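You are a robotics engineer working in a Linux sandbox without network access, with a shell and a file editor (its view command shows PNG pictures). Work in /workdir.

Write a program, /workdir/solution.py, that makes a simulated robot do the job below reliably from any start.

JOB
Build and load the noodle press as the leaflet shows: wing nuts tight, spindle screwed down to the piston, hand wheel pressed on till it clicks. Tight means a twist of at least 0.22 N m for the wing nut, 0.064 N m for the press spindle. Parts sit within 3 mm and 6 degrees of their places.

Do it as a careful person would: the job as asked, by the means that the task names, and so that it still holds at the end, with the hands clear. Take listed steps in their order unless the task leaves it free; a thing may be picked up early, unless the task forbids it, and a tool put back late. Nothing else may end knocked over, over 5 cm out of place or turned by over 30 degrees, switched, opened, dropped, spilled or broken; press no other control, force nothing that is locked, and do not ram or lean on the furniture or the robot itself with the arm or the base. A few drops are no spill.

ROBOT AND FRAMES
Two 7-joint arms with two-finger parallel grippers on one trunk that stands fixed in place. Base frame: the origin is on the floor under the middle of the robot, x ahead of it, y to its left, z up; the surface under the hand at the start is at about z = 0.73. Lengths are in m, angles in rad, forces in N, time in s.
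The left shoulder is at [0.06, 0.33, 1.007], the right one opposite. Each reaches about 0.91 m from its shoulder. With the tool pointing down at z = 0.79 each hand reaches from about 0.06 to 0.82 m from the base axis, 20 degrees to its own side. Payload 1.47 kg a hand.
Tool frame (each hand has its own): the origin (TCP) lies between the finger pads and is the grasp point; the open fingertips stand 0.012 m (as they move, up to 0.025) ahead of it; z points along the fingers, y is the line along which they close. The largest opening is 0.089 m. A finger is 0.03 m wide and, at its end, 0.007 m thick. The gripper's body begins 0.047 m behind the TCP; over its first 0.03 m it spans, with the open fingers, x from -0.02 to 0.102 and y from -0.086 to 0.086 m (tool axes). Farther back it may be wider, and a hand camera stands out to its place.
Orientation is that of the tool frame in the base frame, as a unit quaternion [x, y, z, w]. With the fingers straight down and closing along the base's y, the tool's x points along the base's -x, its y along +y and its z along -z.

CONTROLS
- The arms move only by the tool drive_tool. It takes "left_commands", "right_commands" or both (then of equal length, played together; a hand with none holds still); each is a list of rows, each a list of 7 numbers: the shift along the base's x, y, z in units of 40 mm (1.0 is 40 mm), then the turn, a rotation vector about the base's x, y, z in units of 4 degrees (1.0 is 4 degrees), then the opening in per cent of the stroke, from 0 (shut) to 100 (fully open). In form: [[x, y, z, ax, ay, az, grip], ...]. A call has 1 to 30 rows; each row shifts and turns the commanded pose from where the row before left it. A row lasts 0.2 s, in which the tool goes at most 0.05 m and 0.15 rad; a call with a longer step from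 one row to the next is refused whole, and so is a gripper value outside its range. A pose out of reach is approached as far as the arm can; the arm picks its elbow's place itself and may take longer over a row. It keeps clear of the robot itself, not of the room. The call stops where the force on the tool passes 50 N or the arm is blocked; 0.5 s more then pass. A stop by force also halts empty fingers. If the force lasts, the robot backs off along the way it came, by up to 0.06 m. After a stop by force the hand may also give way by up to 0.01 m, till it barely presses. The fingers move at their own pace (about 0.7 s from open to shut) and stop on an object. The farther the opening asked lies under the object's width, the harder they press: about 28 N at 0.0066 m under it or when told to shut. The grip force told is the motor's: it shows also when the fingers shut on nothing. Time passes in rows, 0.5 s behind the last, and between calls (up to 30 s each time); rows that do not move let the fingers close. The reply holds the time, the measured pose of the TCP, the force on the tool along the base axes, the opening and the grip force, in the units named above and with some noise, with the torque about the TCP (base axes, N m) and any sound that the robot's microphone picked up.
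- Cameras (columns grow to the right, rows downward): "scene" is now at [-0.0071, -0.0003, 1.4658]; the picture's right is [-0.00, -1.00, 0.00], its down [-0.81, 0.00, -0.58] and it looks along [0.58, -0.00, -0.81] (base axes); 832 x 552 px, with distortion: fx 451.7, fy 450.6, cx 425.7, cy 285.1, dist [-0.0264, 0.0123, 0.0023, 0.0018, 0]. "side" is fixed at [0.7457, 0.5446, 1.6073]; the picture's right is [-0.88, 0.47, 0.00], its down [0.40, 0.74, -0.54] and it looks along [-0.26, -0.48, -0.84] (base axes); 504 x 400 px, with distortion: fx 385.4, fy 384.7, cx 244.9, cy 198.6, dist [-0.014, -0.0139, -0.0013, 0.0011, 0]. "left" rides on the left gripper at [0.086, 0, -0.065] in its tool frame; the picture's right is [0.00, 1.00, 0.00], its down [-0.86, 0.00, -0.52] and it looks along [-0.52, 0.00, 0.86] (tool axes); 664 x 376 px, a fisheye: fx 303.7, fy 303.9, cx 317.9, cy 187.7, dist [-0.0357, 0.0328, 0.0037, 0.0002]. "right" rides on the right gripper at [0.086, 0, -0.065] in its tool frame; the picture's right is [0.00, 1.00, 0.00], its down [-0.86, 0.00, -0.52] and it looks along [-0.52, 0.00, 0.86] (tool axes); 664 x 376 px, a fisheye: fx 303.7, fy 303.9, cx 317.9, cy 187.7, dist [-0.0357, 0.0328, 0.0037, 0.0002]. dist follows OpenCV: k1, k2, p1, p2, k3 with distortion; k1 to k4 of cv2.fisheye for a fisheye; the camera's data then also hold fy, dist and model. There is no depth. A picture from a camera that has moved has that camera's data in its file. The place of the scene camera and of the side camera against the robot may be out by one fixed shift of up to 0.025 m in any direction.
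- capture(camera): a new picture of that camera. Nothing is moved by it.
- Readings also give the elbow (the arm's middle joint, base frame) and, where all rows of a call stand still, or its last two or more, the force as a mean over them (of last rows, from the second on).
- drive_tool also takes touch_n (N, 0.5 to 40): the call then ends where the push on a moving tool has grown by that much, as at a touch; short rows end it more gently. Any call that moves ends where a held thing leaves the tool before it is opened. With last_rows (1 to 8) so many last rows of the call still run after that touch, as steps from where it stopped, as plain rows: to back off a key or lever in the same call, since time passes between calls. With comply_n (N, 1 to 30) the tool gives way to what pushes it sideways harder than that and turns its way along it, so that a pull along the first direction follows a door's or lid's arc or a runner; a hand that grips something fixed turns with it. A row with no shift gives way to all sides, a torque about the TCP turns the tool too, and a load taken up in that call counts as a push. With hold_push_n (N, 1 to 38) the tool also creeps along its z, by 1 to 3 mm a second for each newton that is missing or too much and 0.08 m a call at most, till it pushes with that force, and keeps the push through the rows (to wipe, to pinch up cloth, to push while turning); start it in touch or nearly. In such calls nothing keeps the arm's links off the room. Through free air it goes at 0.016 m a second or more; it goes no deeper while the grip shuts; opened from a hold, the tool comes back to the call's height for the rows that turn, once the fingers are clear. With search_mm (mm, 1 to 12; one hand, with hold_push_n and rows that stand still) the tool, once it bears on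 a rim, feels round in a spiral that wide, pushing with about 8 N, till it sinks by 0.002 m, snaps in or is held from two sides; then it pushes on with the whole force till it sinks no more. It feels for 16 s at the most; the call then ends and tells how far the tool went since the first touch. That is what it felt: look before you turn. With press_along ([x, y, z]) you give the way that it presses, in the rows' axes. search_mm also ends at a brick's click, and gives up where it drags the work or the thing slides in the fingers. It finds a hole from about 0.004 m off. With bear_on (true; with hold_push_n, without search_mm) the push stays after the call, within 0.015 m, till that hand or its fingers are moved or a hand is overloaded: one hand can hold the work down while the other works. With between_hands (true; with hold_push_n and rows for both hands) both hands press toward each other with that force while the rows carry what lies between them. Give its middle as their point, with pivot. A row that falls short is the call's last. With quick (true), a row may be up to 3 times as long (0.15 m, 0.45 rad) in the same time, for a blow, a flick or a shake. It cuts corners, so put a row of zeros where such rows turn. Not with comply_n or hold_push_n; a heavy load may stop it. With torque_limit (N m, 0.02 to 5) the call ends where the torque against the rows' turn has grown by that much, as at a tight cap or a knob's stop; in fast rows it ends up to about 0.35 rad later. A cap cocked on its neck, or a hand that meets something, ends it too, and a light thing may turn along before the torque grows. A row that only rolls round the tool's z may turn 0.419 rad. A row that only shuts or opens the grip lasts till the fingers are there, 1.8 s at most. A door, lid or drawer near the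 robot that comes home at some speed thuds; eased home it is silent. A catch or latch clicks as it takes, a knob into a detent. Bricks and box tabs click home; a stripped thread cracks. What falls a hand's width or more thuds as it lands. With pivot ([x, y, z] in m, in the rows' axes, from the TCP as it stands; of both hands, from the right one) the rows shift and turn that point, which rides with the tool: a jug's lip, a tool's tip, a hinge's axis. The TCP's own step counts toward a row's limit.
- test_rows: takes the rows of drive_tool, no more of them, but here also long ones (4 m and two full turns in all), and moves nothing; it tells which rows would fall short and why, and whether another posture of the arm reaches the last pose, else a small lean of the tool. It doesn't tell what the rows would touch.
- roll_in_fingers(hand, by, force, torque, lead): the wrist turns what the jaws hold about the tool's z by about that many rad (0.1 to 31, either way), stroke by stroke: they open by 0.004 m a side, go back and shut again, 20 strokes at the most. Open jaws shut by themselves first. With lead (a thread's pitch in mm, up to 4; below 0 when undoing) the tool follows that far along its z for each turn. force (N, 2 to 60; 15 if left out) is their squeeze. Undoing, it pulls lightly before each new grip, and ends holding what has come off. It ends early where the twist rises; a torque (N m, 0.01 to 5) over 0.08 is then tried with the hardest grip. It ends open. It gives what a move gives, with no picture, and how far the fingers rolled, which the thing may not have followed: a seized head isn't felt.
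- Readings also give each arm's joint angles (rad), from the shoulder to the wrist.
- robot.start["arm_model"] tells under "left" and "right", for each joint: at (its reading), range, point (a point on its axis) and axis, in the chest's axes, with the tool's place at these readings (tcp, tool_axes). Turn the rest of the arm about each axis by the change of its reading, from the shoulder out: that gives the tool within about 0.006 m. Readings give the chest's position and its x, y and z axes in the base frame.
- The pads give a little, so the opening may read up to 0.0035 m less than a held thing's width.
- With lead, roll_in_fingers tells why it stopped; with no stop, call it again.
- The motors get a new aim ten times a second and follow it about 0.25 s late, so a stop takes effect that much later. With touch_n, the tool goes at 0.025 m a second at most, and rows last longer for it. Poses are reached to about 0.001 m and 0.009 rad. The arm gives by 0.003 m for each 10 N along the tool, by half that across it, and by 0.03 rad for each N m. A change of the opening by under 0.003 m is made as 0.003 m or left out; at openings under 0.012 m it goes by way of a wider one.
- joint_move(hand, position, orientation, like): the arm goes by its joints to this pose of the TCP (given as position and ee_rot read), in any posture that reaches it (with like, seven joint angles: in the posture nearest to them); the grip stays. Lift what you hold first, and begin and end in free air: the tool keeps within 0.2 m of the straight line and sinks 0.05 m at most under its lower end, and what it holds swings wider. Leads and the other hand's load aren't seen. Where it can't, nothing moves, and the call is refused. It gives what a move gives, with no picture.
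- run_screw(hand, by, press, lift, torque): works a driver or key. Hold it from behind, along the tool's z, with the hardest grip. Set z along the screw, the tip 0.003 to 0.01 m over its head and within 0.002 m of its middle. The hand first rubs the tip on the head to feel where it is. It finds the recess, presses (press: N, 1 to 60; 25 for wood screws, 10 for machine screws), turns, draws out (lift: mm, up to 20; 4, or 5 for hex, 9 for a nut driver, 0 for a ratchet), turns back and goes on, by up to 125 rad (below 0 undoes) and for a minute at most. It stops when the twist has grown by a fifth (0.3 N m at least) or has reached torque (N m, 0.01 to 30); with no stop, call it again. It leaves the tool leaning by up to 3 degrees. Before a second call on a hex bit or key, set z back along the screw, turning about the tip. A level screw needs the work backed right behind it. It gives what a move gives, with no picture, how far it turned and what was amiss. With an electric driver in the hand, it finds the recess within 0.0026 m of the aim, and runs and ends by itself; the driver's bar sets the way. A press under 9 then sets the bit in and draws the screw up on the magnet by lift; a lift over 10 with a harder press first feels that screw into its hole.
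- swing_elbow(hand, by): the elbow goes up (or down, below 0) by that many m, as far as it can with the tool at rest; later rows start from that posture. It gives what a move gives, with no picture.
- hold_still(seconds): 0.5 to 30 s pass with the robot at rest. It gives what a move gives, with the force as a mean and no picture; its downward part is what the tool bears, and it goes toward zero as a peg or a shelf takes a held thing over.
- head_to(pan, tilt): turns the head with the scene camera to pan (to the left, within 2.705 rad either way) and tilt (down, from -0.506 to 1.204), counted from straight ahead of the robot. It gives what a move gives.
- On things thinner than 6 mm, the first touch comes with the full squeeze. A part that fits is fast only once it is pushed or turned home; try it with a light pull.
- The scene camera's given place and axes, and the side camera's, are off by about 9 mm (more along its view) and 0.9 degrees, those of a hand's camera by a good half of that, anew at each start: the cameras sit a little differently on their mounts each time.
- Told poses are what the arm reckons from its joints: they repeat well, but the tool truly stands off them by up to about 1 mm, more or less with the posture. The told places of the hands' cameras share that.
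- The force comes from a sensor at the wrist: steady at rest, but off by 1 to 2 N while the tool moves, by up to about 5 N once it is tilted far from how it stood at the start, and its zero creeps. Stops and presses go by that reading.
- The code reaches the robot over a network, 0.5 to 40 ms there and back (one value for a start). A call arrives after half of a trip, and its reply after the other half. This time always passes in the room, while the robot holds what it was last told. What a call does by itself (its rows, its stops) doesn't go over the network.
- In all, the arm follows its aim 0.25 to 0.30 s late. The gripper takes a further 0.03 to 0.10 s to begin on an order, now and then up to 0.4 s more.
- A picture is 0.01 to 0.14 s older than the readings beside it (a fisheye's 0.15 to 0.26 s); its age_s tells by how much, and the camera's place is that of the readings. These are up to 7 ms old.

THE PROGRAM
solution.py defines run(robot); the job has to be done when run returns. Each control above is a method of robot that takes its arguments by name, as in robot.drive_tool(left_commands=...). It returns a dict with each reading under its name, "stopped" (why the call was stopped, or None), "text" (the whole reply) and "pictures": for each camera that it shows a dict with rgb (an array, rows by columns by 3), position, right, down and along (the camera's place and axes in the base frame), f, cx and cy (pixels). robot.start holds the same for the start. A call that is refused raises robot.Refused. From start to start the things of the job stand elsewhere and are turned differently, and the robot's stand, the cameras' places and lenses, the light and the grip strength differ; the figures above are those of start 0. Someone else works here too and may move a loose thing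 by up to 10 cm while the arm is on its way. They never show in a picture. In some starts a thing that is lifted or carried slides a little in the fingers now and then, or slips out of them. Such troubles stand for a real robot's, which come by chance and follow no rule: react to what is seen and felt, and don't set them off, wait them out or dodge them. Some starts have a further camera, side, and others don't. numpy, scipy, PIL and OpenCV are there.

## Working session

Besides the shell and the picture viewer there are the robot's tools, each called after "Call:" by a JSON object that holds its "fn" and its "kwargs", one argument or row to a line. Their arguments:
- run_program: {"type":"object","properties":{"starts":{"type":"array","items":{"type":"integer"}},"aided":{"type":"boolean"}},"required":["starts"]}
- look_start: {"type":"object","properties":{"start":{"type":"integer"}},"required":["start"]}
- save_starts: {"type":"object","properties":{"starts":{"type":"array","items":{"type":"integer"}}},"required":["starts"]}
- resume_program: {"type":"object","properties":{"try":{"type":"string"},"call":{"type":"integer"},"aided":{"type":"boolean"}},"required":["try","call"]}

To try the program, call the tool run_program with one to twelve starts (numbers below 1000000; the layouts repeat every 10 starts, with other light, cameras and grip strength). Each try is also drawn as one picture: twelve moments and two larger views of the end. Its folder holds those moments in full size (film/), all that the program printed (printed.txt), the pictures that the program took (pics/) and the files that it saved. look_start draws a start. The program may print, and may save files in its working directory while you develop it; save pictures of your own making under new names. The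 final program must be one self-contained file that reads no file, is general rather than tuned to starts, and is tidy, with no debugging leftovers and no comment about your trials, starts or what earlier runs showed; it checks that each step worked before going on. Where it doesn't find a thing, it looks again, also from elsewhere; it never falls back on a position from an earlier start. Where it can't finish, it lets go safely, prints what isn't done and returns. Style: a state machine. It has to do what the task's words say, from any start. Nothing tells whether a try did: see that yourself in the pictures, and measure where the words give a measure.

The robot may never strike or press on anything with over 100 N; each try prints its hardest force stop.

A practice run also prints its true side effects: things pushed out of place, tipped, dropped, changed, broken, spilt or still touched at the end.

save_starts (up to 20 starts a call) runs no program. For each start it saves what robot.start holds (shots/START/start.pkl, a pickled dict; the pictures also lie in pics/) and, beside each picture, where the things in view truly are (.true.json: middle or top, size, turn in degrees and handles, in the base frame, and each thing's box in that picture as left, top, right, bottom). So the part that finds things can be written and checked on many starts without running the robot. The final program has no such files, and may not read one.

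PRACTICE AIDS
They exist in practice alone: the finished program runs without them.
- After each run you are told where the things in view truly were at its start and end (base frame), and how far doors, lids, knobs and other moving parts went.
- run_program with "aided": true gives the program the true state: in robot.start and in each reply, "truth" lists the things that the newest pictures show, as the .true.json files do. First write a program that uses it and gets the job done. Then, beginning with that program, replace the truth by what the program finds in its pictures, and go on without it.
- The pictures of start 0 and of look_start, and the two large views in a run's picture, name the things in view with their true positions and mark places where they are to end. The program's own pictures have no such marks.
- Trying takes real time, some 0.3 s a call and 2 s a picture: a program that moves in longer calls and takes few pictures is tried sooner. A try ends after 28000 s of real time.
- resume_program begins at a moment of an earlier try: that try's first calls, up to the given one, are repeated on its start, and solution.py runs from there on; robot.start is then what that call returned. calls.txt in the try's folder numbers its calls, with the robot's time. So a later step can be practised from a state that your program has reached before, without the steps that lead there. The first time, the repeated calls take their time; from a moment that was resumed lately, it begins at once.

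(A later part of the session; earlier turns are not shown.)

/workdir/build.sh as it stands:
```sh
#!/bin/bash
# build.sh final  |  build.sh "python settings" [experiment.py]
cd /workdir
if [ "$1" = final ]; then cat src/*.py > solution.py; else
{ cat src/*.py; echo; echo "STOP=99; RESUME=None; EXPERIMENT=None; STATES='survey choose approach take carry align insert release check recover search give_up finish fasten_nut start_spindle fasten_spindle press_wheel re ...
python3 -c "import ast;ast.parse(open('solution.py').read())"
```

```bash
cd /workdir && cat src/80_steps.py src/90_job.py devtail.py
```

```text
# ---------------------------------------------------------------- the leaflet's steps

@dataclass(eq=False)
class Step:
    """One part to put in place. The place and the heights are in the base's frame."""
    kind: str
    x: float
    y: float
    z: float
    mouth: float
    slide: float = 0.0
    receiver: str = "base"
    thing: Thing = None


YOKE_Z = PLATE + 0.050
DIE_TOP = YOKE_Z + 0.024
BARREL_Z = YOKE_Z + 0.018
BARREL_TOP = BARREL_Z + 0.050
PISTON_Z = YOKE_Z + 0.003 + 0.048
BRIDGE_Z = YOKE_Z + EYE + 0.070


def leaflet_steps():
    def in_middle(kind, z, mouth, slide=0.0, receiver="base"):
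        return [Step(kind, 0, ROD_Y, z, mouth, slide, receiver)]

    def on_rods(kind, z, slide=0.0):
        return [Step(kind, side * ROD_X, ROD_Y, z, ROD_TOP, slide) for side in SIDES]

    return [*in_middle("bowl", PLATE, PLATE + 0.004),
            Step("copper die", -DIE_X, DIE_Y, PLATE, PLATE + 0.004),
            Step("black die", DIE_X, DIE_Y, PLATE, PLATE + 0.004),
            *in_middle("sieve", PLATE + 0.003, PLATE + 0.006),
            *on_rods("short pillar", PLATE, 0.06),
            *in_middle("yoke", YOKE_Z, ROD_TOP, 0.01),
            *in_middle("brass die", YOKE_Z, YOKE_Z + EYE, 0.003, "yoke"),
            *in_middle("seal", BARREL_Z - 0.004, DIE_TOP, 0.014, "brass die"),
            *in_middle("barrel", BARREL_Z, DIE_TOP, 0.0, "brass die"),
            *in_middle("dough", YOKE_Z + 0.003, BARREL_TOP, 0.04, "barrel"),
            *in_middle("piston", PISTON_Z, BARREL_TOP, 0.01, "barrel"),
            *on_rods("long pillar", YOKE_Z + EYE, 0.02),
            *in_middle("bridge", BRIDGE_Z, ROD_TOP),
            *on_rods("wing nut", BRIDGE_Z + EYE),
            *in_middle("spindle", PISTON_Z + 0.024, BRIDGE_Z + 0.020, 0.0, "bridge"),
            *in_middle("wheel", PISTON_Z + 0.024 + 0.064, PISTON_Z + 0.024 + 0.075, 0.0, "spindle")]


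# ---------------------------------------------------------------- the job

STOCK = {"base": 1, "stand": 1, "yoke": 1, "bridge": 1, "bowl": 1, "sieve": 1, "brass die": 1, "copper die": 1,
         "black die": 1, "wheel": 1, "seal": 1, "barrel": 1, "long pillar": 2, "short pillar": 2, "piston": 1,
         "dough": 1, "wing nut": 2, "spindle": 1}

# For the left hand, mirrored for the right one: x, y, heading and lean.
LOOKOUTS = [(0.40, 0.22, -160, -10), (0.45, 0.0, -160, -10), (0.62, 0.02, -170, 0), (0.66, 0.28, -150, 0),
            (0.60, 0.15, -90, 0), (0.68, 0.02, -20, -30), (0.72, 0.28, 0, -30), (0.42, 0.22, 0, -25),
            (0.55, 0.32, 80, 0), (0.60, 0.50, 80, 0)]
LOOKOUT_HEIGHT = 0.98
PARKING = (0.30, 0.50, 1.10)
SPIRAL = [radius * np.array([np.cos(angle), np.sin(angle), 0])
          for radius, count in ((0, 1), (0.001, 6), (0.002, 12)) for angle in np.arange(count) * 2 * np.pi / count]
SQUEEZE = {"seal": 0.003, "dough": 0.002}
PATIENCE = 6


class Job:
    """A state machine: each state is a method that returns the next one."""

    def __init__(self, robot):
        self.robot = robot
        self.arms = [Arm(robot, "left", 1), Arm(robot, "right", -1)]
        self.steps = leaflet_steps()
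        self.things, self.clutter = [], np.zeros((0, 3))
        self.done = 0
        self.failures, self.shunned = 0, []
        self.plan, self.held, self.views = None, None, []

    def run(self, state=None):
        state = state or self.survey
        while state:
            try:
                state = state()
            except (Trouble, self.robot.Refused) as trouble:
                print(f"{self.step.kind}: {trouble}")
                self.failures += 1
                state = self.recover if self.failures < PATIENCE else self.give_up

    # What is known

    @property
    def step(self):
        return self.steps[self.done]

    @property
    def placed(self):
        return [step.thing for step in self.steps[:self.done]]

    def named(self, kind):
        return next(thing for thing in self.things if thing.kind == kind)

    def besides(self, thing):
        return [other for other in self.things if other is not thing]

    def obstacles(self, thing=None):
        return Obstacles(np.vstack([other.skin for other in self.besides(thing)]))

    def seat_of(self, step):
        base = self.named("base").pose
        place = base @ frame((step.x, step.y, step.z))
        if step.receiver != "base":
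            place[:2, 3] = self.named(step.receiver).pose[:2, 3]
        poses = alike_poses("piston" if step.kind == "wing nut" else step.kind, place)
        return Seat(poses, base[2, 3] + step.mouth, step.slide, upright_hand=step.kind == "wing nut")

    # Moving about

    def travel(self, arm, goal):
        load = (self.plan.thing.shape, self.held) if self.held is not None and arm is self.plan.arm else None
        opening = arm.width if load else max(arm.width, arm.opening)
        arm.follow(route(arm, arm.aim, goal, self.obstacles(self.plan.thing if load else None), opening, load))

    def parking(self, arm):
        return pointing(np.multiply(PARKING, (1, arm.side, 1)), 30 * arm.side)

    def make_room_for(self, arm):
        for other in self.arms:
            if other is not arm and gap(other.aim, self.parking(other)) > 0.02:
                self.travel(other, self.parking(other))

    # States

    def survey(self):
        """Looks the table over with both hands, learns how their cameras sit and finds every part."""
        views = []
        self.arms[1].follow(self.arms[1].sweep(self.arms[1].aim, pointing((0.30, -0.50, 1.10), 160)))
        for arm in self.arms:
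            own = []
            for x, y, heading, lean in LOOKOUTS:
                arm.follow(arm.sweep(arm.aim, pointing((x, y * arm.side, LOOKOUT_HEIGHT), heading * arm.side, lean)))
                own.append(arm.look())
            arm.follow(arm.sweep(arm.aim, self.parking(arm)))
            arm.mount = mount_from(own)
            for view in own:
                view.pose = view.told @ arm.mount
            views += own
        self.things = [find_leaflet(views)]
        chart = Chart(views, WORK_AREA)
        for kind, count in STOCK.items():
            self.things += find(kind, count, chart, self.things)
        self.clutter = find_clutter(views, self.things)
        return self.choose

    def choose(self):
        """Plans the next move: a part to its seat, or first to a spot where it can be taken better."""
        if self.done == len(self.steps):
            return self.finish
        loose = [thing for thing in self.things if thing.kind == self.step.kind and thing not in self.placed]
        if not loose:
            raise Trouble("the part is not to be seen")
        seat = self.seat_of(self.step)
        thing = min(loose, key=lambda thing: gap(thing.pose, seat.poses[0]))
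        lifted = thing.skin + 0.012 * UP
        burdens = [other for other in self.besides(thing) if other.kind in PATCHES and other not in self.placed
                   and other.holds(lifted, 0.001).any()]
        planner = Planner(burdens[0] if burdens else thing, self.besides(burdens[0] if burdens else thing), self.clutter)
        self.plan = None if burdens else planner.plan(self.arms, seat, self.shunned, 3.0)
        self.direct = bool(self.plan)
        self.plan = self.plan or self.staging(planner)
        if not self.plan:
            raise Trouble("no grasp reaches the part")
        return self.approach

    def staging(self, planner):
        """A plan that sets the thing down on a free spot well within the reach of both hands."""
        thing = planner.thing
        spots = grid(spaced(0.33, 0.62, 0.02), spaced(-0.34, 0.34, 0.02), [TABLE])
        free = cKDTree(np.vstack([planner.others.sparse.points, self.clutter])[:, :2]).query(spots[:, :2])[0]
        far = np.max([np.linalg.norm(spots - arm.shoulder, axis=1) for arm in self.arms], 0)
        costs = np.maximum(far - 0.66, 0) + 0.1 * np.linalg.norm(spots - thing.middle, axis=1) - 2 * np.minimum(free, 0.11)
        resting = frame((0, 0, 0.005)) @ turn("y", 80) if thing.kind == "spindle" else np.eye(4)
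        resting[:2, 3] -= carry(resting, thing.shape.middle)[:2]
        for _ in range(6):
            spot = spots[costs.argmin()]
            costs[np.linalg.norm(spots - spot, axis=1) < 0.07] = np.inf
            poses = np.array([standing(*spot, yaw) @ resting for yaw in range(0, 360, 15)])
            poses = poses[planner.others.sparse.distances(thing.shape, poses).min(1) > 0.02]
            plan = len(poses) and planner.plan(self.arms, Seat(poses, TABLE + 0.002), self.shunned)
            if plan:
                return plan
        return None

    def approach(self):
        """Brings the open hand near the part and looks whether it still stands there."""
        plan, arm, thing = self.plan, self.plan.arm, self.plan.thing
        self.make_room_for(arm)
        arm.opening = plan.take.opening
        self.travel(arm, backed_off(plan.take.part @ plan.grasp.pose, HOVER))
        self.views = [arm.look()]
        seen = fitted(thing, self.views, self.things, 0.005)
        if seen.score < 0.8 * sure(thing.kind):
            raise Trouble("the part is no longer where it was")
        self.shift_take(seen)
        return self.take

    def shift_take(self, seen):
        """Carries the planned grasp over to where the part has just been seen."""
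        thing, take = self.plan.thing, self.plan.take
        take.part = seen.pose @ np.linalg.inv(thing.pose) @ take.part
        thing.pose = seen.pose

    def take(self):
        """Puts the fingers around the part, measures it between them and shuts them."""
        plan, arm, thing = self.plan, self.plan.arm, self.plan.thing
        tool = plan.take.part @ plan.grasp.pose
        arm.move(backed_off(tool, 0.045))
        if arm.feel(tool, 0.005):
            raise Trouble("the hand met something on its way to the part")
        arm.follow([tool])
        self.views.append(arm.look())
        floor, upright = thing.pose[2, 3], tilt_of(thing.pose) < 5
        seen = fitted(thing, self.views, self.things, 0.003, UPRIGHT if upright else FREE)
        if seen.score < 0.8 * sure(thing.kind):
            raise Trouble("the part is not between the fingers")
        self.shift_take(seen)
        tool = plan.take.part @ plan.grasp.pose
        tool[2, 3] += (floor - seen.pose[2, 3]) * upright
        if gap(tool, arm.pose) > 0.001:
            arm.move(tool)
        arm.set_opening(plan.grasp.width - SQUEEZE.get(thing.kind, 1.0))
        if abs(arm.width - plan.grasp.width) > 0.005:
            raise Trouble("the fingers did not shut on the part")
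        self.held = np.linalg.inv(arm.pose) @ plan.take.part
        self.held[1, 3] = np.linalg.inv(plan.grasp.pose)[1, 3]
        return self.carry

    def carry(self):
        """Lifts the part and brings it over its seat, looking first from the side and then from straight above."""
        plan, arm = self.plan, self.plan.arm
        arm.move(arm.drawn_in(shifted(arm.aim, 0.035 * UP)), 0.008)
        over = shifted(plan.leave.part, (plan.seat.mouth + 0.03 - plan.leave.part[2, 3]) * UP) @ np.linalg.inv(self.held)
        aside = -0.03 * over[:3, 0] * (1, 1, 0) / np.linalg.norm(over[:2, 0])
        self.views = []
        for tool in [arm.drawn_in(shifted(over, aside + 0.015 * UP)), over] if self.direct else [over]:
            self.travel(arm, tool)
            self.views.append(arm.look())
        return self.align

    def align(self):
        """Measures how the part sits in the fingers and where its seat is, with the same camera."""
        plan, arm, view = self.plan, self.plan.arm, self.views[-1]
        freedoms = np.kron(np.eye(2), view.tool[:3, :3].T)
        pose, score = fit(plan.thing.shape, view.tool @ self.held, [view], freedoms, 0.004, held=True)
        self.measured = np.linalg.inv(view.tool) @ pose, score
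        self.held[1, 3] = self.measured[0][1, 3]
        if self.direct:
            for view in self.views:
                view.hide(Thing(plan.thing.kind, view.tool @ self.held))
            self.measure_press()
            seat = self.seat_of(self.step)
            plan.leave.part = seat.poses[np.argmax([np.trace(pose.T @ plan.leave.part) for pose in seat.poses * ROTATION])]
            plan.seat = seat
        return self.insert

    def measure_press(self):
        """Finds the base anew, with all that stands on it, and then the part that receives the next one."""
        base, known = self.named("base"), self.besides(self.plan.thing)
        seen = fitted(base, self.views, known, 0.005, UPRIGHT)
        if seen.score < 0.8 * sure("base"):
            raise Trouble("the base is no longer where it was")
        change = seen.pose @ np.linalg.inv(base.pose)
        for thing in (base, *self.placed):
            thing.pose = change @ thing.pose
        if self.step.receiver != "base":
            receiver = self.named(self.step.receiver)
            seen = fitted(receiver, self.views, known, 0.002, SLIDING)
            if seen.score > 0.6 * sure(receiver.kind):
                receiver.pose = seen.pose

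    def insert(self):
        """Lowers the part by feel; where it stands on the rim of its seat, it is tried a little to the side."""
        plan, arm = self.plan, self.plan.arm
        seated = plan.leave.part @ np.linalg.inv(self.held)
        mouth = plan.seat.mouth - plan.leave.part[2, 3]
        last = plan.leave.drop or -0.003
        for offset in SPIRAL:
            def at(height):
                return shifted(seated, offset + height * UP)
            arm.move(at(max(mouth, last) + 0.004))
            touched = arm.feel(at(max(mouth - 0.006, last)), 0.001)
            if not touched and mouth - 0.006 > last + 0.01:
                touched = arm.feel(at(last + 0.007), 0.004)
            if not touched and mouth - 0.006 > last:
                touched = arm.feel(at(last), 0.001)
            self.height = (arm.pose @ self.held)[2, 3] - plan.leave.part[2, 3]
            if not touched or self.height < max(plan.leave.drop + 0.003, mouth - 0.005):
                return self.release
        raise Trouble("the part does not go into its seat")

    def release(self):
        """Lets go, draws the hand back and looks whether the part sits where it should."""
        plan, arm, thing = self.plan, self.plan.arm, self.plan.thing
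        thing.pose = arm.pose @ self.held
        thing.pose = frame((*thing.pose[:2, 3], plan.leave.part[2, 3]), plan.leave.part[:3, :3])
        arm.set_opening(plan.leave.opening)
        self.held = None
        arm.move(backed_off(arm.aim, 0.05), 0.008)
        self.views = [arm.look()]
        return self.check

    def check(self):
        thing = self.plan.thing
        seen = fitted(thing, self.views, self.things, 0.003)
        if seen.score > 0.6 * sure(thing.kind):
            thing.pose = seen.pose
        if self.direct:
            self.step.thing = thing
            self.done += 1
            self.failures, self.shunned = 0, []
        return self.choose

    def recover(self):
        return self.give_up

    def give_up(self):
        print("Not done:", ", ".join(step.kind for step in self.steps[self.done:]))

    def finish(self):
        for arm in self.arms:
            self.travel(arm, self.parking(arm))


ROTATION = np.pad(np.ones((3, 3)), (0, 1))


def run(robot):
    Job(robot).run()


# ================= DEV
import pickle, time, traceback, os
np.set_printoptions(precision=2, suppress=True, linewidth=200)
LOG = open('log.txt', 'w', buffering=1)
def log(*a): print(*a, file=LOG)
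class Proxy:
    def __init__(s, r, n=0): s.r = r; s.n = n; s.start = r.start; s.Refused = r.Refused; s.t = 0
    def __getattr__(s, name):
        if name.startswith('__'): raise AttributeError(name)
        f = getattr(s.r, name)
        def call(**k):
            s.n += 1
            try: r = f(**k)
            except s.Refused as e: log(f'  #{s.n} {name} REFUSED', e); raise
            h = k.get('hand') or ('left' if 'left_commands' in k else 'right')
            if name == 'capture': log(f'  #{s.n} capture')
            elif name == 'test_rows': log(f'  #{s.n} test', r['text'][:300].replace('\n', ' '))
            else:
                s.t = r['time']
                extra = [l for l in r['text'].split('\n') if not l.startswith(('left_', 'right_', 'time', 'chest', 'head', 'stopped'))]
                o = {a: b for a, b in k.items() if not a.endswith('commands')}
                log(f"  #{s.n} t{r['time']:.0f} {'' if name == 'drive_tool' else name} {h[0]} n{len(k.get(h + '_commands', []))} {o or ''}", r[h + '_position'], 'F', r.get(h + '_mean force', r[h + '_contact_force']), 'T', r[h + '_torque'], 'w', r[h + '_width'], r[h + '_finger_force'], 'q7', r[h + '_joint angles'][6], (r['stopped'] or '')[:70], *extra)
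            return r
        return call
LOOKS = []
_look = Arm.look
def look(self):
    v = _look(self); v.n = self.robot.n
    LOOKS.append(dict(n=v.n, arm=self.name, tool=v.tool, opening=v.opening, mount=self.mount, state=getattr(JOB, 'now', ''), kind=JOB.plan and JOB.plan.thing.kind, held=None if JOB.held is None else JOB.held.copy(), things=[(t.kind, t.pose.copy()) for t in JOB.things]))
    return v
Arm.look = look
_fitted = fitted
def fitted(thing, views, known, reach, freedoms=None):
    r = _fitted(thing, views, known, reach, freedoms)
    if JOB.now not in ('survey', 'search'): log(f'    fit {thing.kind} {r.score:.2f} d', (r.pose[:3, 3] - thing.pose[:3, 3]) * 1e3, 'rot', Rotation.from_matrix(r.pose[:3, :3] @ thing.pose[:3, :3].T).as_rotvec(degrees=True), 'at', r.pose[:3, 3].round(4).tolist())
    return r
def desc(arm, t):
    p = arm.posture(t); return f"sw{np.degrees(np.linalg.norm(p[3:6])):.0f} r{np.degrees(p[6]):.0f} s{arm.stretch(t):.3f}"
def snapshot(job):
    return dict(things=[(t.kind, t.pose) for t in job.things], clutter=job.clutter, done=job.done, placed=[job.things.index(t) for t in job.placed], mounts=[a.mount for a in job.arms], aims=[a.aim for a in job.arms], openings=[a.opening for a in job.arms], n=job.robot.n)
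def restore(job, d):
    job.things = [Thing(k, p) for k, p in d['things']]; job.clutter = d['clutter']; job.done = d['done']
    for s, i in zip(job.steps, d['placed']): s.thing = job.things[i]
    for a, m, aim, o in zip(job.arms, d['mounts'], d['aims'], d['openings']): a.mount, a.aim, a.opening = m, aim, o
    job.robot.n = d['n']
SNAPS = []
def wrap(name):
    f = getattr(Job, name)
    def g(self):
        self.now = name; t0 = time.process_time()
        if name == 'choose':
            SNAPS.append(snapshot(self)); save()
            if self.done >= STOP: return self.finish
        log(f'{name} [{self.done}] {self.step.kind if self.done < len(self.steps) else ""} #{self.robot.n}')
        try: r = f(self)
        except Trouble as e: log('  TROUBLE', e); raise
        if name == 'choose' and self.plan and self.done < len(self.steps):
            p = self.plan; G = p.grasp.pose; tip = carry(G, (0, 0, fingertip(p.grasp.width)))
            log(f"  PLAN {p.thing.kind} direct {self.direct} {p.arm.name} cost {p.cost:.1f} ({p.grasp.cost:.1f} {p.take.cost:.1f} {p.leave.cost:.1f}) w {p.grasp.width} lean {np.degrees(np.arctan2(-G[0,2],-G[2,2])):.0f} tip {(tip*1e3).round()} drop {p.leave.drop} | {desc(p.arm,p.take.part@G)} | {desc(p.arm,p.leave.part@G)} cpu {time.process_time()-t0:.1f}")
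        if name == 'align':
            m, sc = self.measured; log(f'    inhand {sc:.2f} d', (m[:3, 3] - self.held[:3, 3]) * 1e3, 'rot', Rotation.from_matrix(m[:3, :3] @ self.held[:3, :3].T).as_rotvec(degrees=True), 'y', ((m - np.linalg.inv(self.plan.grasp.pose))[1, 3] * 1e3).round(2))
        if name == 'insert': log(f'    height {self.height*1e3:.1f} drop {self.plan.leave.drop*1e3}')
        if name == 'survey': log('  found', [(t.kind, round(t.score, 2)) for t in self.things], f'cpu {time.process_time()-t0:.1f}')
        return r
    g.__name__ = name
    setattr(Job, name, g)
for _n in STATES:
    if hasattr(Job, _n): wrap(_n)
def save(): pickle.dump(dict(snaps=SNAPS, looks=LOOKS), open('dev.pkl', 'wb'))
def run(robot):
    global JOB
    JOB = job = Job(Proxy(robot)); job.now = ''
    try:
        state = None
        if RESUME:
            ds = [d for f in RESUME for d in pickle.load(open(f'/workdir/runs/{f}/dev.pkl', 'rb'))['snaps']]
            d = min(ds, key=lambda d: sum(np.abs(a.pose - aim).sum() for a, aim in zip(job.arms, d['aims'])))
            restore(job, d); state = job.choose
        EXPERIMENT(job) if EXPERIMENT else job.run(state)
    except Exception:
        traceback.print_exc(file=LOG); print(traceback.format_exc()[-600:])
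    save(); print('done', job.done, 't', job.robot.t, 'cpu', round(time.process_time()))
```

```bash
cd /workdir && cat src/30_view.py src/40_mount.py src/50_find.py vis.py
```

```text
# ---------------------------------------------------------------- pictures

SHADES = np.array([[1 / 3, 1 / 3, 1 / 3], [1, -1, 0], [0, 1, -1]])


def sampled(image, pixels):
    flat = pixels.reshape(-1, 2).astype(np.float32)
    padded = np.resize(flat, (-(-len(flat) // 1024), 1024, 2))
    values = cv2.remap(image, padded, None, cv2.INTER_LINEAR, borderMode=cv2.BORDER_REPLICATE)
    return values.reshape(-1, *image.shape[2:])[:len(flat)].reshape(*pixels.shape[:-1], *image.shape[2:])


class View:
    """One picture of a hand camera, with the hand's pose and opening when it was taken."""

    def __init__(self, picture, tool, opening, mount):
        axes = np.column_stack([picture["right"], picture["down"], picture["along"]])
        self.told = frame(picture["position"], Rotation.from_matrix(axes).as_matrix())
        self.pose = self.told @ mount
        self.tool, self.opening = tool, opening
        self.focal = np.array([picture["f"], picture["fy"]])
        self.centre = np.array([picture["cx"], picture["cy"]])
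        self.lens = np.r_[np.asarray(picture["dist"])[::-1], 1.0]
        self.rgb = np.asarray(picture["rgb"])
        self.smooth = cv2.GaussianBlur(self.rgb.astype(np.float32), (0, 0), 0.8)
        dx, dy = (cv2.Sobel(self.smooth, cv2.CV_32F, *order, scale=1 / 8) for order in ((1, 0), (0, 1)))
        self.tensor = np.dstack([(dx * dx).sum(2), (dx * dy).sum(2), (dy * dy).sum(2),
                                 (0.025 * (self.smooth.mean(2) + 40)) ** 2])
        self.open_sky = self.unmasked()

    @property
    def eye(self):
        return self.pose[:3, 3]

    def table(self):
        """The colour of the bare table in this picture."""
        pixels = self.project(grid(spaced(0.25, 0.78, 0.008), spaced(-0.4, 0.45, 0.008), [TABLE]))
        colours = sampled(self.smooth, pixels[self.covers(pixels)])
        wooden = (colours[:, 0] > 1.1 * colours[:, 2]) & (colours[:, 0] > colours[:, 1]) & (colours[:, 1] > 60)
        return np.median(colours[wooden], 0) if wooden.sum() > 50 else np.array([165.0, 148.0, 115.0])

    def tint(self):
        """For each pixel: its brightness, red over green and green over blue, as logarithms against the table's."""
        return (np.log((self.smooth + 8) / (self.table + 8)) @ SHADES.T).astype(np.float32)

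    def outline(self, things, wanted=lambda solid: True):
        """1 where the wanted solids of the things lie in the picture."""
        mask = np.zeros(self.rgb.shape[:2], np.uint8)
        for thing in things:
            for solid in filter(wanted, thing.shape.solids):
                pixels = self.project(carry(thing.pose, solid.patches))
                for spot in pixels.round().astype(np.int32):
                    cv2.fillConvexPoly(mask, cv2.convexHull(spot), 1)
        return cv2.dilate(mask, np.ones((5, 5)))

    def hide(self, thing):
        self.open_sky = self.open_sky * (1 - self.outline([thing]))

    def project(self, points):
        local = (points - self.eye) @ self.pose[:3, :3]
        across = np.hypot(local[..., 0], local[..., 1]) + 1e-12
        angle = np.minimum(np.arctan2(across, local[..., 2]), 1.5)
        return local[..., :2] * (angle * np.polyval(self.lens, angle * angle) / across)[..., None] * self.focal + self.centre

    def rays(self, pixels):
        """Unit directions in the camera's own axes."""
        flat = (pixels - self.centre) / self.focal
        bent = np.linalg.norm(flat, axis=1) + 1e-12
        angle = bent
        for _ in range(8):
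            angle = bent / np.polyval(self.lens, angle * angle)
        return np.column_stack([flat * (np.sin(angle) / bent)[:, None], np.cos(angle)])

    def unmasked(self):
        """1 where the picture shows the room, 0 on the fingers and outside the lens's circle."""
        mask = np.zeros(self.rgb.shape[:2], np.float32)
        cv2.circle(mask, tuple(int(c) for c in self.centre), int(1.03 * self.focal[0]), 1, -1)
        mask[:2] = mask[-2:] = mask[:, :2] = mask[:, -2:] = 0
        for solid in hand_shape(round(1000 * self.opening)).solids[4:]:
            outline = cv2.convexHull(self.project(carry(self.tool, solid.edges()[:, :3])).astype(np.int32))
            cv2.fillConvexPoly(mask, outline, 0)
        return cv2.erode(mask, np.ones((5, 5)))

    def covers(self, pixels):
        return sampled(self.open_sky, pixels) > 0.99


class Edges:
    """The visible edges of a shape in one view, each with the picture's edges that lie across it."""

    def __init__(self, view, shape, pose, others, reach, held=False):
        local = shape.edges(carry(np.linalg.inv(pose), view.eye))
        points, tangents = carry(pose, local[:, :3]), local[:, 3:] @ pose[:3, :3].T
        pixels = view.project(points)
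        along = view.project(points + 1e-4 * tangents) - pixels
        scale = np.linalg.norm(view.focal) / np.sqrt(2) / np.linalg.norm(points - view.eye, axis=1)
        length = np.linalg.norm(along, axis=1)
        seen = (length > 0.25e-4 * scale) & (view.covers(pixels) | held)
        blockers = [(shape, pose), *others] + [(hand_shape(round(1000 * view.opening)), view.tool)] * held
        for blocker, where in blockers:
            seen[seen] = ~blocker.hides(where, points[seen], view.eye - 0.03 * (view.eye - pose[:3, 3]))
        self.view, self.points, self.pixels, self.scale = view, points[seen], pixels[seen], scale[seen]
        self.normals = along[seen, ::-1] * (1, -1) / length[seen, None]
        moved = np.stack([view.project(self.points + 1e-4 * axis) - self.pixels for axis in np.eye(3)], 1)
        self.slopes = (moved * self.normals[:, None]).sum(2) / 1e-4
        self.offsets, self.weights = self.crossings(int(reach * scale.max()) + 4) if seen.any() else [np.zeros((0, 6))] * 2

    def crossings(self, span):
        """Offsets (pixels) and weights of the six clearest picture edges along each normal."""
        steps = np.arange(-span, span + 1)
        xx, xy, yy, noise = np.moveaxis(
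            sampled(self.view.tensor, self.pixels[:, None] + steps[:, None] * self.normals[:, None]), 2, 0)
        nx, ny = self.normals[:, :1], self.normals[:, 1:]
        energy = np.maximum(xx * nx * nx + 2 * xy * nx * ny + yy * ny * ny, 0)
        clarity = np.maximum(2 * energy - xx - yy, 0) / (xx + yy + 3 * noise)
        before, here, after = (np.sqrt(energy[:, k:len(steps) - 2 + k]) for k in range(3))
        weights = clarity[:, 1:-1] * ((here > before) & (here >= after))
        offsets = steps[1:-1] + np.clip(0.5 * (after - before) / np.maximum(2 * here - before - after, 1e-6), -0.5, 0.5)
        best = np.argsort(-weights, axis=1)[:, :6]
        return np.take_along_axis(offsets, best, 1), np.take_along_axis(weights, best, 1)

    def jacobian(self, origin):
        """How each edge moves across itself, in pixels, as the shape shifts and turns about the origin."""
        return np.hstack([self.slopes, np.cross(self.points - origin, self.slopes)])


def agreement(offsets, weights, moves, blur):
    return weights * np.exp(-0.5 * ((offsets - moves[..., None]) / blur) ** 2)


def aligned(jacobian, offsets, weights, start, stiffness, blurs):
    """The parameters that lay the model's edges on the picture's, by soft matching with a shrinking blur."""
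    step = start
    for blur in blurs:
        match = agreement(offsets, weights, jacobian @ step, blur)
        total = match.sum(1)
        target, trust = (match * offsets).sum(1) / (total + 1e-9), total / (total + 0.15)
        step = np.linalg.solve(jacobian.T @ (jacobian * trust[:, None]) + np.diag(stiffness), jacobian.T @ (trust * target))
    return step


ON_TABLE = np.eye(6)[[0, 1, 5]]
SLIDING = np.eye(6)[:2]
UPRIGHT = np.eye(6)[[0, 1, 2, 5]]
FREE = np.eye(6)


def fit(shape, pose, views, freedoms, reach, others=(), held=False):
    """The pose, within reach of the given one, whose edges match the views best, and the share that match."""
    score, turning = 0.0, np.abs(freedoms[:, 3:]).sum(1) > 0
    for scan in (reach, 0.0015, 0.0):
        edges = [Edges(view, shape, pose, others, scan, held) for view in views]
        offsets, weights = np.vstack([e.offsets for e in edges]), np.vstack([e.weights for e in edges])
        if len(offsets) < 12:
            return pose, 0.0
        jacobian = np.vstack([e.jacobian(pose[:3, 3]) for e in edges]) @ freedoms.T
        step = np.zeros(len(freedoms))
        if scan > 0.0015:
            pitch = max(0.0007, scan / 8)
            trials = grid(*[spaced(-scan, scan, pitch)] * 2)
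            few = slice(None, None, 1 + len(offsets) // 400)
            blur = max(1.0, 0.6 * pitch * np.concatenate([e.scale for e in edges]).mean())
            trials = np.pad(trials, ((0, 0), (0, len(freedoms) - 2)))
            spread = np.where(turning, scan / shape.radius, scan) / 2
            for narrowing in (1.0, 0.5, 0.25, 0.0) if len(freedoms) > 2 else (0.0,):
                scores = agreement(offsets[few], weights[few], trials @ jacobian[few].T, blur).max(2).mean(1)
                leaders = trials[np.argsort(-scores)[:10]]
                trials = np.vstack([leaders, np.repeat(leaders, 25, 0) + narrowing * spread * noise(250, len(freedoms))])
            step = leaders[0]
        stiffness = np.where(turning, 1 / 0.1 ** 2, 1 / 0.003 ** 2)
        step = aligned(jacobian, offsets, weights, step, stiffness, [2.0] * 4 + [1.4] * 4 + [1.0] * 5 if scan else [0.9] * 5)
        pose = twisted(pose, step @ freedoms)
        score = float(agreement(offsets, weights, jacobian @ step, 1.0).max(1).mean())
    return pose, score


# ---------------------------------------------------------------- how a camera sits on its mount

def matched_rays(views):
    """For each spot that two views both show: the two views' numbers and their rays toward it."""
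    sift = cv2.SIFT_create(contrastThreshold=0.02, enable_precise_upscale=True)
    found = [sift.detectAndCompute(cv2.cvtColor(v.rgb, cv2.COLOR_RGB2GRAY), v.open_sky.astype(np.uint8)) for v in views]
    rays = [view.rays(cv2.KeyPoint_convert(spots)) for view, (spots, _) in zip(views, found)]
    pairs = [(i, j, rays[i][best.queryIdx], rays[j][best.trainIdx])
             for i, j in itertools.combinations(range(len(views)), 2)
             for best, second in cv2.BFMatcher().knnMatch(found[i][1], found[j][1], k=2)
             if best.distance < 0.75 * second.distance]
    return [np.array(column) for column in zip(*pairs)]


def mount_from(views):
    """The correction to the camera's told pose that makes the rays of its views meet."""
    first, second, first_rays, second_rays = matched_rays(views)
    told = np.array([view.told for view in views])

    def misses(twist):
        poses = told @ twisted(np.eye(4), twist)
        a = np.einsum("nij,nj->ni", poses[first, :3, :3], first_rays)
        b = np.einsum("nij,nj->ni", poses[second, :3, :3], second_rays)
        between = poses[second, :3, 3] - poses[first, :3, 3]
        spread = np.sqrt((np.cross(a, between) ** 2 + np.cross(b, between) ** 2).sum(1))
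        return views[0].focal[0] * (np.cross(a, b) * between).sum(1) / spread

    twist = np.zeros(6)
    for gate, scale in ((25, 3), (5, 1), (2.5, 0.5)):
        kept = np.abs(misses(twist)) < gate
        twist = least_squares(lambda x: misses(x)[kept], twist, loss="cauchy", f_scale=scale, x_scale=1e-3).x
    return twisted(np.eye(4), twist)


def landmarks(views):
    """The points of the room on which two views agree."""
    first, second, first_rays, second_rays = matched_rays(views)
    poses = np.array([view.pose for view in views])
    a = np.einsum("nij,nj->ni", poses[first, :3, :3], first_rays)
    b = np.einsum("nij,nj->ni", poses[second, :3, :3], second_rays)
    between, normal = poses[second, :3, 3] - poses[first, :3, 3], np.cross(a, b)
    sine = np.linalg.norm(normal, axis=1) + 1e-9
    depth = (np.cross(between, b) * normal).sum(1) / sine ** 2
    good = (np.abs((between * normal).sum(1)) < 0.002 * sine) & (depth > 0) & (sine > 0.17)
    return (poses[first, :3, 3] + depth[:, None] * a)[good]


def find_leaflet(views):
    """The leaflet is the sloping plane that holds the most landmarks."""
    points = landmarks(views)
    points = points[(points[:, 2] > TABLE + 0.025) & (np.abs(points[:, 1]) < 0.42)]
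    samples = points[RANDOM.integers(len(points), size=(300, 3))]
    normals = np.cross(samples[:, 1] - samples[:, 0], samples[:, 2] - samples[:, 0])
    normals /= np.linalg.norm(normals, axis=1, keepdims=True) + 1e-12
    near = np.abs(points @ normals.T - (samples[:, 0] * normals).sum(1)) < 0.002
    points = points[near[:, (near.sum(0) * (np.abs(normals[:, 2]) > 0.2)).argmax()]]
    points = points[cKDTree(points).query(points, 12)[0][:, -1] < 0.025]
    middle = points.mean(0)
    normal = np.linalg.svd(points - middle, full_matrices=False)[2][2]
    normal *= np.sign(normal[0])
    pose = standing(middle[0], middle[1], TABLE, np.degrees(np.arctan2(normal[1], normal[0])))
    across = (points - middle) @ pose[:3, 1]
    foot = (middle[2] - TABLE) * normal[2] / np.linalg.norm(normal[:2])
    return Thing("leaflet", pose @ frame((foot, (across.min() + across.max()) / 2, 0)))


# ---------------------------------------------------------------- finding things

CHART_STEP = 0.0015
WORK_AREA = ((0.24, 0.96), (-0.54, 0.54))


class Chart:
    """Where the views agree on edges in level planes over an area, and the circles that these edges form."""

    def __init__(self, views, area):
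        self.views, self.area = views, area
        self.xs, self.ys = (np.arange(*span, CHART_STEP) for span in area)
        self.plane = functools.cache(self.plane)

    def plane(self, height):
        """Each edge as a complex number: its clearness, at twice the angle of its normal."""
        points = grid(self.xs, self.ys, [height]).reshape(len(self.xs), len(self.ys), 3).astype(np.float32)
        total, weights = 0, 0.05
        for view in self.views:
            pixels = view.project(points)
            flat = sampled(view.smooth, pixels)
            dx, dy = (cv2.Sobel(flat, cv2.CV_32F, *order, scale=1 / 8) for order in ((0, 1), (1, 0)))
            xx, xy, yy = (np.einsum("ijk,ijk->ij", a, b) for a, b in ((dx, dx), (dx, dy), (dy, dy)))
            noise = (0.025 * (flat.sum(2) / 3 + 40)) ** 2
            weight = view.covers(pixels) * np.minimum(0.25 ** 2 / ((points - view.eye) ** 2).sum(2), 1) ** 2
            total, weights = total + weight * (xx - yy + 2j * xy) / (xx + yy + 3 * noise), weights + weight
        return total / weights

    def circles(self, tube, floor, count):
        """The likeliest places of the tube's top face."""
        plane = self.plane(round((floor + tube.high) / 0.002) * 0.002)
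        span = int(tube.outer / CHART_STEP) + 3
        offsets = (np.arange(-span, span + 1)[:, None] + 1j * np.arange(-span, span + 1)) * CHART_STEP
        band = sum(np.exp(-0.5 * ((abs(offsets) - r) / (0.5 * CHART_STEP)) ** 2) for r in (tube.outer, tube.inner) if r)
        kernel = band / band.sum() * np.exp(2j * np.angle(offsets))
        response = sum(cv2.filter2D(part(plane), -1, part(kernel)) for part in (np.real, np.imag))
        peaks = np.argwhere(response == cv2.dilate(response, np.ones((9, 9))))
        peaks = peaks[np.argsort(-response[tuple(peaks.T)])[:count]]
        return [np.array([self.xs[i], self.ys[j], floor]) for i, j in peaks]

    def headings(self, shape, place):
        """The shape with its first solid at the place, turned so that its top edges fit best."""
        poses = [standing(*place, yaw) @ frame(-shape.solids[0].centre) for yaw in np.arange(0, 360, 1.0)]
        edges = shape.fixed_edges[(shape.fixed_edges[:, 5] == 0) & (abs(shape.fixed_edges[:, 2] - EYE) < 0.003)]
        plane = self.plane(round((place[2] + EYE) / 0.002) * 0.002)

        def likeness(pose):
            i, j = np.round((carry(pose, edges[:, :3])[:, :2] - (self.xs[0], self.ys[0])) / CHART_STEP).astype(int).T
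            tangents = edges[:, 3:] @ pose[:2, :3].T @ (1, 1j)
            return -np.real(plane[i.clip(0, len(self.xs) - 1), j.clip(0, len(self.ys) - 1)] * tangents.conj() ** 2).sum()

        return max(poses, key=likeness)


def best_views(views, point, count=6):
    seeing = [view for view in views if view.covers(view.project(point[None]))[0]]
    return sorted(seeing, key=lambda view: np.linalg.norm(view.eye - point))[:count]


def colour_match(thing, views, others=()):
    """How well the thing's main colour is shown where it is thought to be, from 0 to 1."""
    shape, colour = thing.shape, thing.shape.solids[0].colour
    points = thing.skin[shape.colours == colour]
    points = points[::1 + len(points) // 400]
    shown = []
    for view in views:
        pixels = view.project(points)
        seen = view.covers(pixels)
        for blocker in (thing, *others):
            seen[seen] = ~blocker.shape.hides(blocker.pose, points[seen], view.eye)
        shown.extend(sampled(view.tint, pixels)[seen])
    return float(likeness(np.median(shown, 0), colour)) if len(shown) > 5 else 0.0


class Tinge:
    """Where the views show one colour that the known things do not account for."""

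    def __init__(self, views, colour, known):
        def alike(solid):
            return likeness(np.array(TINTS[solid.colour][0]), colour) > 0.1

        self.views = views
        self.maps = [np.dstack([likeness(view.tint, colour) * open_sky, open_sky])
                     for view in views for open_sky in [view.open_sky * (1 - view.outline(known, alike))]]

    def at(self, points):
        total = np.zeros((len(points), 2)) + (0, 0.03)
        for view, shown in zip(self.views, self.maps):
            weight = np.minimum(0.3 ** 2 / ((points - view.eye) ** 2).sum(1), 1) ** 2
            total += weight[:, None] * sampled(shown, view.project(points))
        return (total[:, 0] / total[:, 1]) ** 2

    def spots(self, area, count):
        """The middles of the clearest small patches of the colour."""
        axes = [np.arange(*span, 0.004) for span in area] + [TABLE + np.array([0.01, 0.025, 0.04])]
        points = grid(*axes).reshape(*map(len, axes), 3)
        tinge = self.at(points.reshape(-1, 3)).reshape(points.shape[:3])
        contrast = cv2.GaussianBlur(tinge, (0, 0), 1.5) - 1.5 * cv2.GaussianBlur(tinge, (0, 0), 8)
        best = contrast.max(2)
        peaks = np.argwhere(best == cv2.dilate(best, np.ones((11, 11))))
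        return [points[i, j, 0] for i, j in peaks[np.argsort(-best[tuple(peaks.T)])[:count]]]

    def pose_near(self, shape, spot, upright):
        """The pose near the spot in which the shape is filled with the colour and the air around it is not."""
        span, step = shape.radius + 0.03, 0.002
        axes = [np.arange(c - span, c + span, step) for c in spot[:2]] + [np.arange(TABLE - step, TABLE + 0.08, step)]
        volume = self.at(grid(*axes)).reshape(*map(len, axes))
        inside, around = (RANDOM.permutation(points)[:80] - shape.middle for points in (shape.skin, shape.halo))
        probes, signs = np.vstack([0.85 * inside, around]), np.r_[np.ones(len(inside)), -0.6 * np.ones(len(around))]
        free = np.array([0, 0, 1.0]) if upright else np.ones(3)
        turns = Rotation.from_rotvec(3 * free * noise(4000, 3))
        places = spot + shape.radius / 3 * noise(4000, 3)
        for spread in (0.005, 0.003, 0.002, 0.001, 0.0):
            points = np.einsum("nij,kj->nki", turns.as_matrix(), probes)
            resting = TABLE - points[:, :len(inside), 2].min(1) / 0.85
            places[:, 2] = TABLE + shape.middle[2] if upright else np.maximum(places[:, 2], resting)
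            cells = np.round((points + places[:, None] - [axis[0] for axis in axes]) / step).astype(int)
            scores = volume[tuple(np.moveaxis(cells.clip(0, np.array(volume.shape) - 1), 2, 0))] @ signs
            leaders = np.argsort(-scores)[:60]
            kin = np.repeat(leaders, 25)
            turns = Rotation.from_rotvec(spread / shape.radius * 1.5 * free * noise(len(kin), 3)) * turns[kin]
            places = places[kin] + spread * noise(len(kin), 3)
        return frame(places[0], turns[0].as_matrix()) @ frame(-shape.middle)


def fitted(thing, views, known, reach, freedoms=None):
    """The thing at the pose near its own that the views bear out best, with a score for edges and colour together."""
    if freedoms is None:
        freedoms = FREE if tilt_of(thing.pose) > 5 else SLIDING if thing.shape.round else ON_TABLE
    others = [other for other in known if other is not thing and other.kind != "leaflet"]
    views = best_views(views, thing.middle)
    if not views:
        return replace(thing, score=0.0)
    pose, score = fit(thing.shape, thing.pose, views, freedoms, reach, [(other.shape, other.pose) for other in others])
    moved = replace(thing, pose=pose)
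    moved.score = score * min(1.0, 2 * colour_match(moved, views, others)) ** 0.5
    return moved


def plausible(thing, known):
    """Whether the thing would rest on something, without sharing its room with the table or with a known thing."""
    skin = thing.skin
    near = [other for other in known if np.linalg.norm(other.middle - thing.middle) < other.shape.radius + thing.shape.radius]
    rests = abs(skin[:, 2].min() - TABLE) < 0.004 or skin[:, 2].min() > TABLE and any(o.holds(skin, 0.003).any() for o in near)
    return rests and not any(o.holds(skin, -0.0015).mean() > 0.04 or o.holds(skin, 0.001).mean() > 0.4 for o in near)


def by_rims(kind, chart, known):
    """Upright candidates, from the circles of their top faces."""
    shape = SHAPES[kind]
    floors = [TABLE, TABLE + RIB] if kind == "seal" else [TABLE]
    places = [place for floor in floors for place in chart.circles(shape.solids[0], floor, 14 if kind == "base" else 9)]
    poses = [frame(place) if shape.round else chart.headings(shape, place) for place in places]
    return [fitted(Thing(kind, pose), chart.views, known, 0.003) for pose in poses]


def by_colour(kind, views, area, known, upright):
    """Candidates from patches of the thing's colour, upright or lying any way."""
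    shape = SHAPES[kind]
    tinge = Tinge(views, shape.solids[0].colour, known)
    found = [fitted(Thing(kind, tinge.pose_near(shape, spot, upright)), views, known, 0.005, None if upright else FREE)
             for spot in tinge.spots(area, 6)]
    for height, angle in [] if upright else 2 * list(itertools.product((0.8, 0.3), (-0.8, -0.5, -0.25, 0.25, 0.5, 0.8))):
        best = max(found, key=lambda thing: thing.score + 0.15 * plausible(thing, known))
        level = np.cross(UP, best.pose[:3, 2]) + 0.05 * noise(3)
        hinge = frame(carry(best.pose, height * shape.high[2] * UP))
        pose = twisted(hinge, np.r_[0, 0, 0, angle * level / np.linalg.norm(level)]) @ np.linalg.inv(hinge) @ best.pose
        found.append(fitted(Thing(kind, pose), views, known, 0.005, FREE))
    return found


def find(kind, count, chart, known):
    """Up to so many things of the kind in the chart's area, besides the known ones."""
    ways = [lambda: by_rims(kind, chart, known),
            lambda: by_colour(kind, chart.views, chart.area, known, True),
            lambda: by_colour(kind, chart.views, chart.area, known, False)]
    found = []
    for way in ways[{"wing nut": 1, "dough": 1, "spindle": 2}.get(kind, 0):]:
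        for thing in sorted(way() if len(found) < count else [], key=lambda thing: -thing.score):
            if len(found) < count and thing.score > sure(kind) and plausible(thing, known + found):
                found.append(thing)
    return found


def sure(kind):
    """The score from which a thing counts as seen."""
    return 0.25 if kind in ("dough", "spindle", "wing nut") else 0.36


def find_clutter(views, known):
    """Points on the edges of things that are not part of the job: no view shows them empty, most show an edge."""
    points = grid(spaced(0.28, 0.92, 0.004), spaced(-0.62, 0.62, 0.004), TABLE + np.arange(0.008, 0.14, 0.004))
    votes = np.zeros((len(points), 2), np.float32)
    for view in views:
        bare = np.maximum(likeness(view.tint, "table"), likeness(view.tint, "side table")) > 0.15
        empty = np.maximum(cv2.erode(bare.astype(np.uint8), np.ones((5, 5))), view.outline(known))
        edged = view.tensor[..., 0] + view.tensor[..., 2] > 4 * view.tensor[..., 3]
        maps = np.dstack([empty, edged, np.ones_like(empty)]) * view.open_sky[..., None]
        shown = sampled(maps, view.project(points))
        points, votes = points[shown[:, 0] < 0.5], (votes + shown[:, 1:])[shown[:, 0] < 0.5]
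    return points[(votes[:, 1] > 3.5) & (votes[:, 0] > 0.85 * votes[:, 1])]


import glob,pickle,json,time,sys
from PIL import Image
exec(''.join(open(f).read() for f in sorted(glob.glob('/workdir/src/*.py'))))
def mkview(c,mount=np.eye(4)):
    h=c['cam']; r=c['read']
    return View(c,frame(r[h+'_position'],Rotation.from_quat(r[h+'_ee_rot']).as_matrix()),r[h+'_width'],mount)
def crop(view,shape,pose,size=330,others=(),held=False,minhalf=0,more=()):
    px=view.project(carry(pose,shape.skin)); c=(px.min(0)+px.max(0))/2; half=max(minhalf,(px.max(0)-px.min(0)).max()/2*1.2+4)
    s=size/2/half; M=np.array([[-s,0,size/2+s*c[0]],[0,-s,size/2+s*c[1]]])
    im=cv2.warpAffine((255*(view.rgb/255)**0.75).astype(np.uint8),M,(size,size),flags=cv2.INTER_CUBIC)
    for (sh,po,he),col in zip([(shape,pose,held)]+list(more),[(0,255,255),(255,0,255),(0,255,0)]*9):
        e=Edges(view,sh,po,others,0,he)
        for p in e.pixels@M[:,:2].T+M[:,2]: cv2.circle(im,(int(p[0]*16),int(p[1]*16)),14,col,-1,cv2.LINE_AA,4)
    return im
def sheet(ims,n,f='/workdir/tmp/a.png'):
    ims=list(ims)
    while len(ims)%n: ims.append(ims[0]*0)
    Image.fromarray(np.vstack([np.hstack(ims[k:k+n]) for k in range(0,len(ims),n)])).save(f)
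def label(im,t):
    cv2.putText(im,t,(3,14),cv2.FONT_HERSHEY_SIMPLEX,0.45,(255,255,255),3); cv2.putText(im,t,(3,14),cv2.FONT_HERSHEY_SIMPLEX,0.45,(200,0,0),1); return im
TN={'noodle press base':'base','noodle bowl':'bowl','bamboo sieve':'sieve','ring yoke':'yoke','press bridge':'bridge','red seal':'seal','brass barrel':'barrel','rice dough':'dough','wooden piston':'piston'}
def truth(i):
    T={}
    for f in glob.glob(f'/workdir/shots/{i}/pics/*.true.json'):
        for t in json.load(open(f))['things']: T[(t['name'],tuple(t['centre']))]=t
    return [(TN.get(t['name'],t['name']),standing(*t['centre'][:2],t['foot_top_z'][0],t['yaw'])) for t in T.values()]
def survey(i):
    M=pickle.load(open('/workdir/tmp/mounts.pkl','rb'))
    return [mkview(c,M[i,c['cam']]) for c in pickle.load(open(f'/workdir/runs/005_start{i}/pics.pkl','rb'))[1:]]
```

```bash
cd /workdir && ./build.sh "STOP=15"
```

```text
(no output)
```

Call:
{"fn": "run_program", "kwargs": {
  "starts": [0,5]
}}

```text
start 0: the program ran to its end; ended at 141 s after 58 calls; force stops 0; side effects: np bowl is still touched; picture: runs/008_start0/film.png
truly, at the start (base frame, m): noodle press base middle [0.456, 0.031, 0.818], turned 1.0 degrees; noodle bowl middle [0.58, 0.177, 0.744], turned -83.0 degrees; bamboo sieve middle [0.555, 0.314, 0.749], turned -61.0 degrees; short pillar middle [0.665, 0.088, 0.755], turned -99.0 degrees; long pillar middle [0.428, 0.248, 0.765], turned -55.0 degrees; short pillar middle [0.765, 0.251, 0.755], turned 142.0 degrees; long pillar middle [0.374, 0.172, 0.765], turned 70.0 degrees; ring yoke middle [0.69, -0.053, 0.736], turned -90.0 degrees; press bridge middle [0.768, -0.02, 0.74], turned -90.0 degrees; brass die middle [0.414, -0.338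, 0.742], turned 101.0 degrees; copper die middle [0.55, -0.33, 0.742], turned 149.0 degrees; black die middle [0.597, -0.16, 0.742], turned 90.0 degrees; red seal middle [0.717, -0.232, 0.756], turned -87.0 degrees; brass barrel middle [0.637, 0.324, 0.755], turned 178.0 degrees; rice dough middle [0.904, 0.259, 0.754], turned -66.0 degrees; wooden piston middle [0.728, 0.381, 0.742], turned 96.0 degrees
truly, at the end (base frame, m): noodle press base middle [0.456, 0.031, 0.818], turned 1.0 degrees; noodle bowl middle [0.455, 0.043, 0.79], turned -68.0 degrees; bamboo sieve middle [0.555, 0.314, 0.749], turned -61.0 degrees; short pillar middle [0.665, 0.088, 0.755], turned -99.0 degrees; long pillar middle [0.428, 0.248, 0.765], turned -55.0 degrees; short pillar middle [0.765, 0.251, 0.755], turned 142.0 degrees; long pillar middle [0.374, 0.172, 0.765], turned 70.0 degrees; ring yoke middle [0.69, -0.053, 0.736], turned -90.0 degrees; press bridge middle [0.768, -0.02, 0.74], turned -90.0 degrees; brass die middle [0.414, -0.338, 0.742], turned 101.0 degrees; copper die middle [0.55, -0.33, 0.742], turned 149.0 degrees; black die middle [0.597, -0.16, 0.742], turned 90.0 degrees; red seal middle [0.717, -0.232, 0.756], turned -87.0 degrees; brass barrel middle [0.637, 0.324, 0.755], turned 178.0 degrees; rice dough middle [0.904, 0.259, 0.754], turned -66.0 degrees; wooden piston middle [0.728, 0.381, 0.742], turned 96.0 degrees
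bowl: the base is no longer where it was
Not done: bowl, copper die, black die, sieve, short pillar, short pillar, yoke, brass die, seal, barrel, dough, piston, long pillar, long pillar, bridge, wing nut, wing nut, spindle, wheel
done 0 t 141.0 cpu 42

start 5: the program ran to its end; ended at 143 s after 59 calls; force stops 0; side effects: np bowl is still touched; picture: runs/008_start5/film.png
truly, at the start (base frame, m): noodle press base middle [0.438, -0.114, 0.818], turned -6.0 degrees; noodle bowl middle [0.376, 0.27, 0.744], turned -34.0 degrees; bamboo sieve middle [0.516, 0.209, 0.749], turned -165.0 degrees; short pillar middle [0.557, -0.005, 0.755], turned -72.0 degrees; long pillar middle [0.647, 0.262, 0.765], turned 83.0 degrees; short pillar middle [0.573, 0.139, 0.755], turned 83.0 degrees; long pillar middle [0.619, 0.396, 0.765], turned 165.0 degrees; ring yoke middle [0.688, 0.019, 0.736], turned -90.0 degrees; press bridge middle [0.767, 0.022, 0.74], turned -91.0 degrees; brass die middle [0.531, -0.238, 0.742], turned -93.0 degrees; copper die middle [0.507, -0.314, 0.742], turned -90.0 degrees; black die middle [0.622, -0.178, 0.742], turned -10.0 degrees; red seal middle [0.806, -0.195, 0.756], turned -118.0 degrees; brass barrel middle [0.736, 0.462, 0.755], turned -92.0 degrees; rice dough middle [0.764, 0.221, 0.754], turned -92.0 degrees; wooden piston middle [0.569, 0.3, 0.742], turned -116.0 degrees
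truly, at the end (base frame, m): noodle press base middle [0.438, -0.114, 0.818], turned -6.0 degrees; noodle bowl middle [0.438, -0.099, 0.791], turned -87.0 degrees; bamboo sieve middle [0.516, 0.209, 0.749], turned -165.0 degrees; short pillar middle [0.557, -0.005, 0.755], turned -72.0 degrees; long pillar middle [0.647, 0.262, 0.765], turned 83.0 degrees; short pillar middle [0.573, 0.139, 0.755], turned 83.0 degrees; long pillar middle [0.619, 0.396, 0.765], turned 165.0 degrees; ring yoke middle [0.688, 0.019, 0.736], turned -90.0 degrees; press bridge middle [0.767, 0.022, 0.74], turned -91.0 degrees; brass die middle [0.531, -0.238, 0.742], turned -93.0 degrees; copper die middle [0.507, -0.314, 0.742], turned -90.0 degrees; black die middle [0.622, -0.178, 0.742], turned -10.0 degrees; red seal middle [0.806, -0.195, 0.756], turned -118.0 degrees; brass barrel middle [0.736, 0.462, 0.755], turned -92.0 degrees; rice dough middle [0.764, 0.221, 0.754], turned -92.0 degrees; wooden piston middle [0.569, 0.3, 0.742], turned -116.0 degrees
bowl: the base is no longer where it was
Not done: bowl, copper die, black die, sieve, short pillar, short pillar, yoke, brass die, seal, barrel, dough, piston, long pillar, long pillar, bridge, wing nut, wing nut, spindle, wheel
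done 0 t 143.3 cpu 42
```

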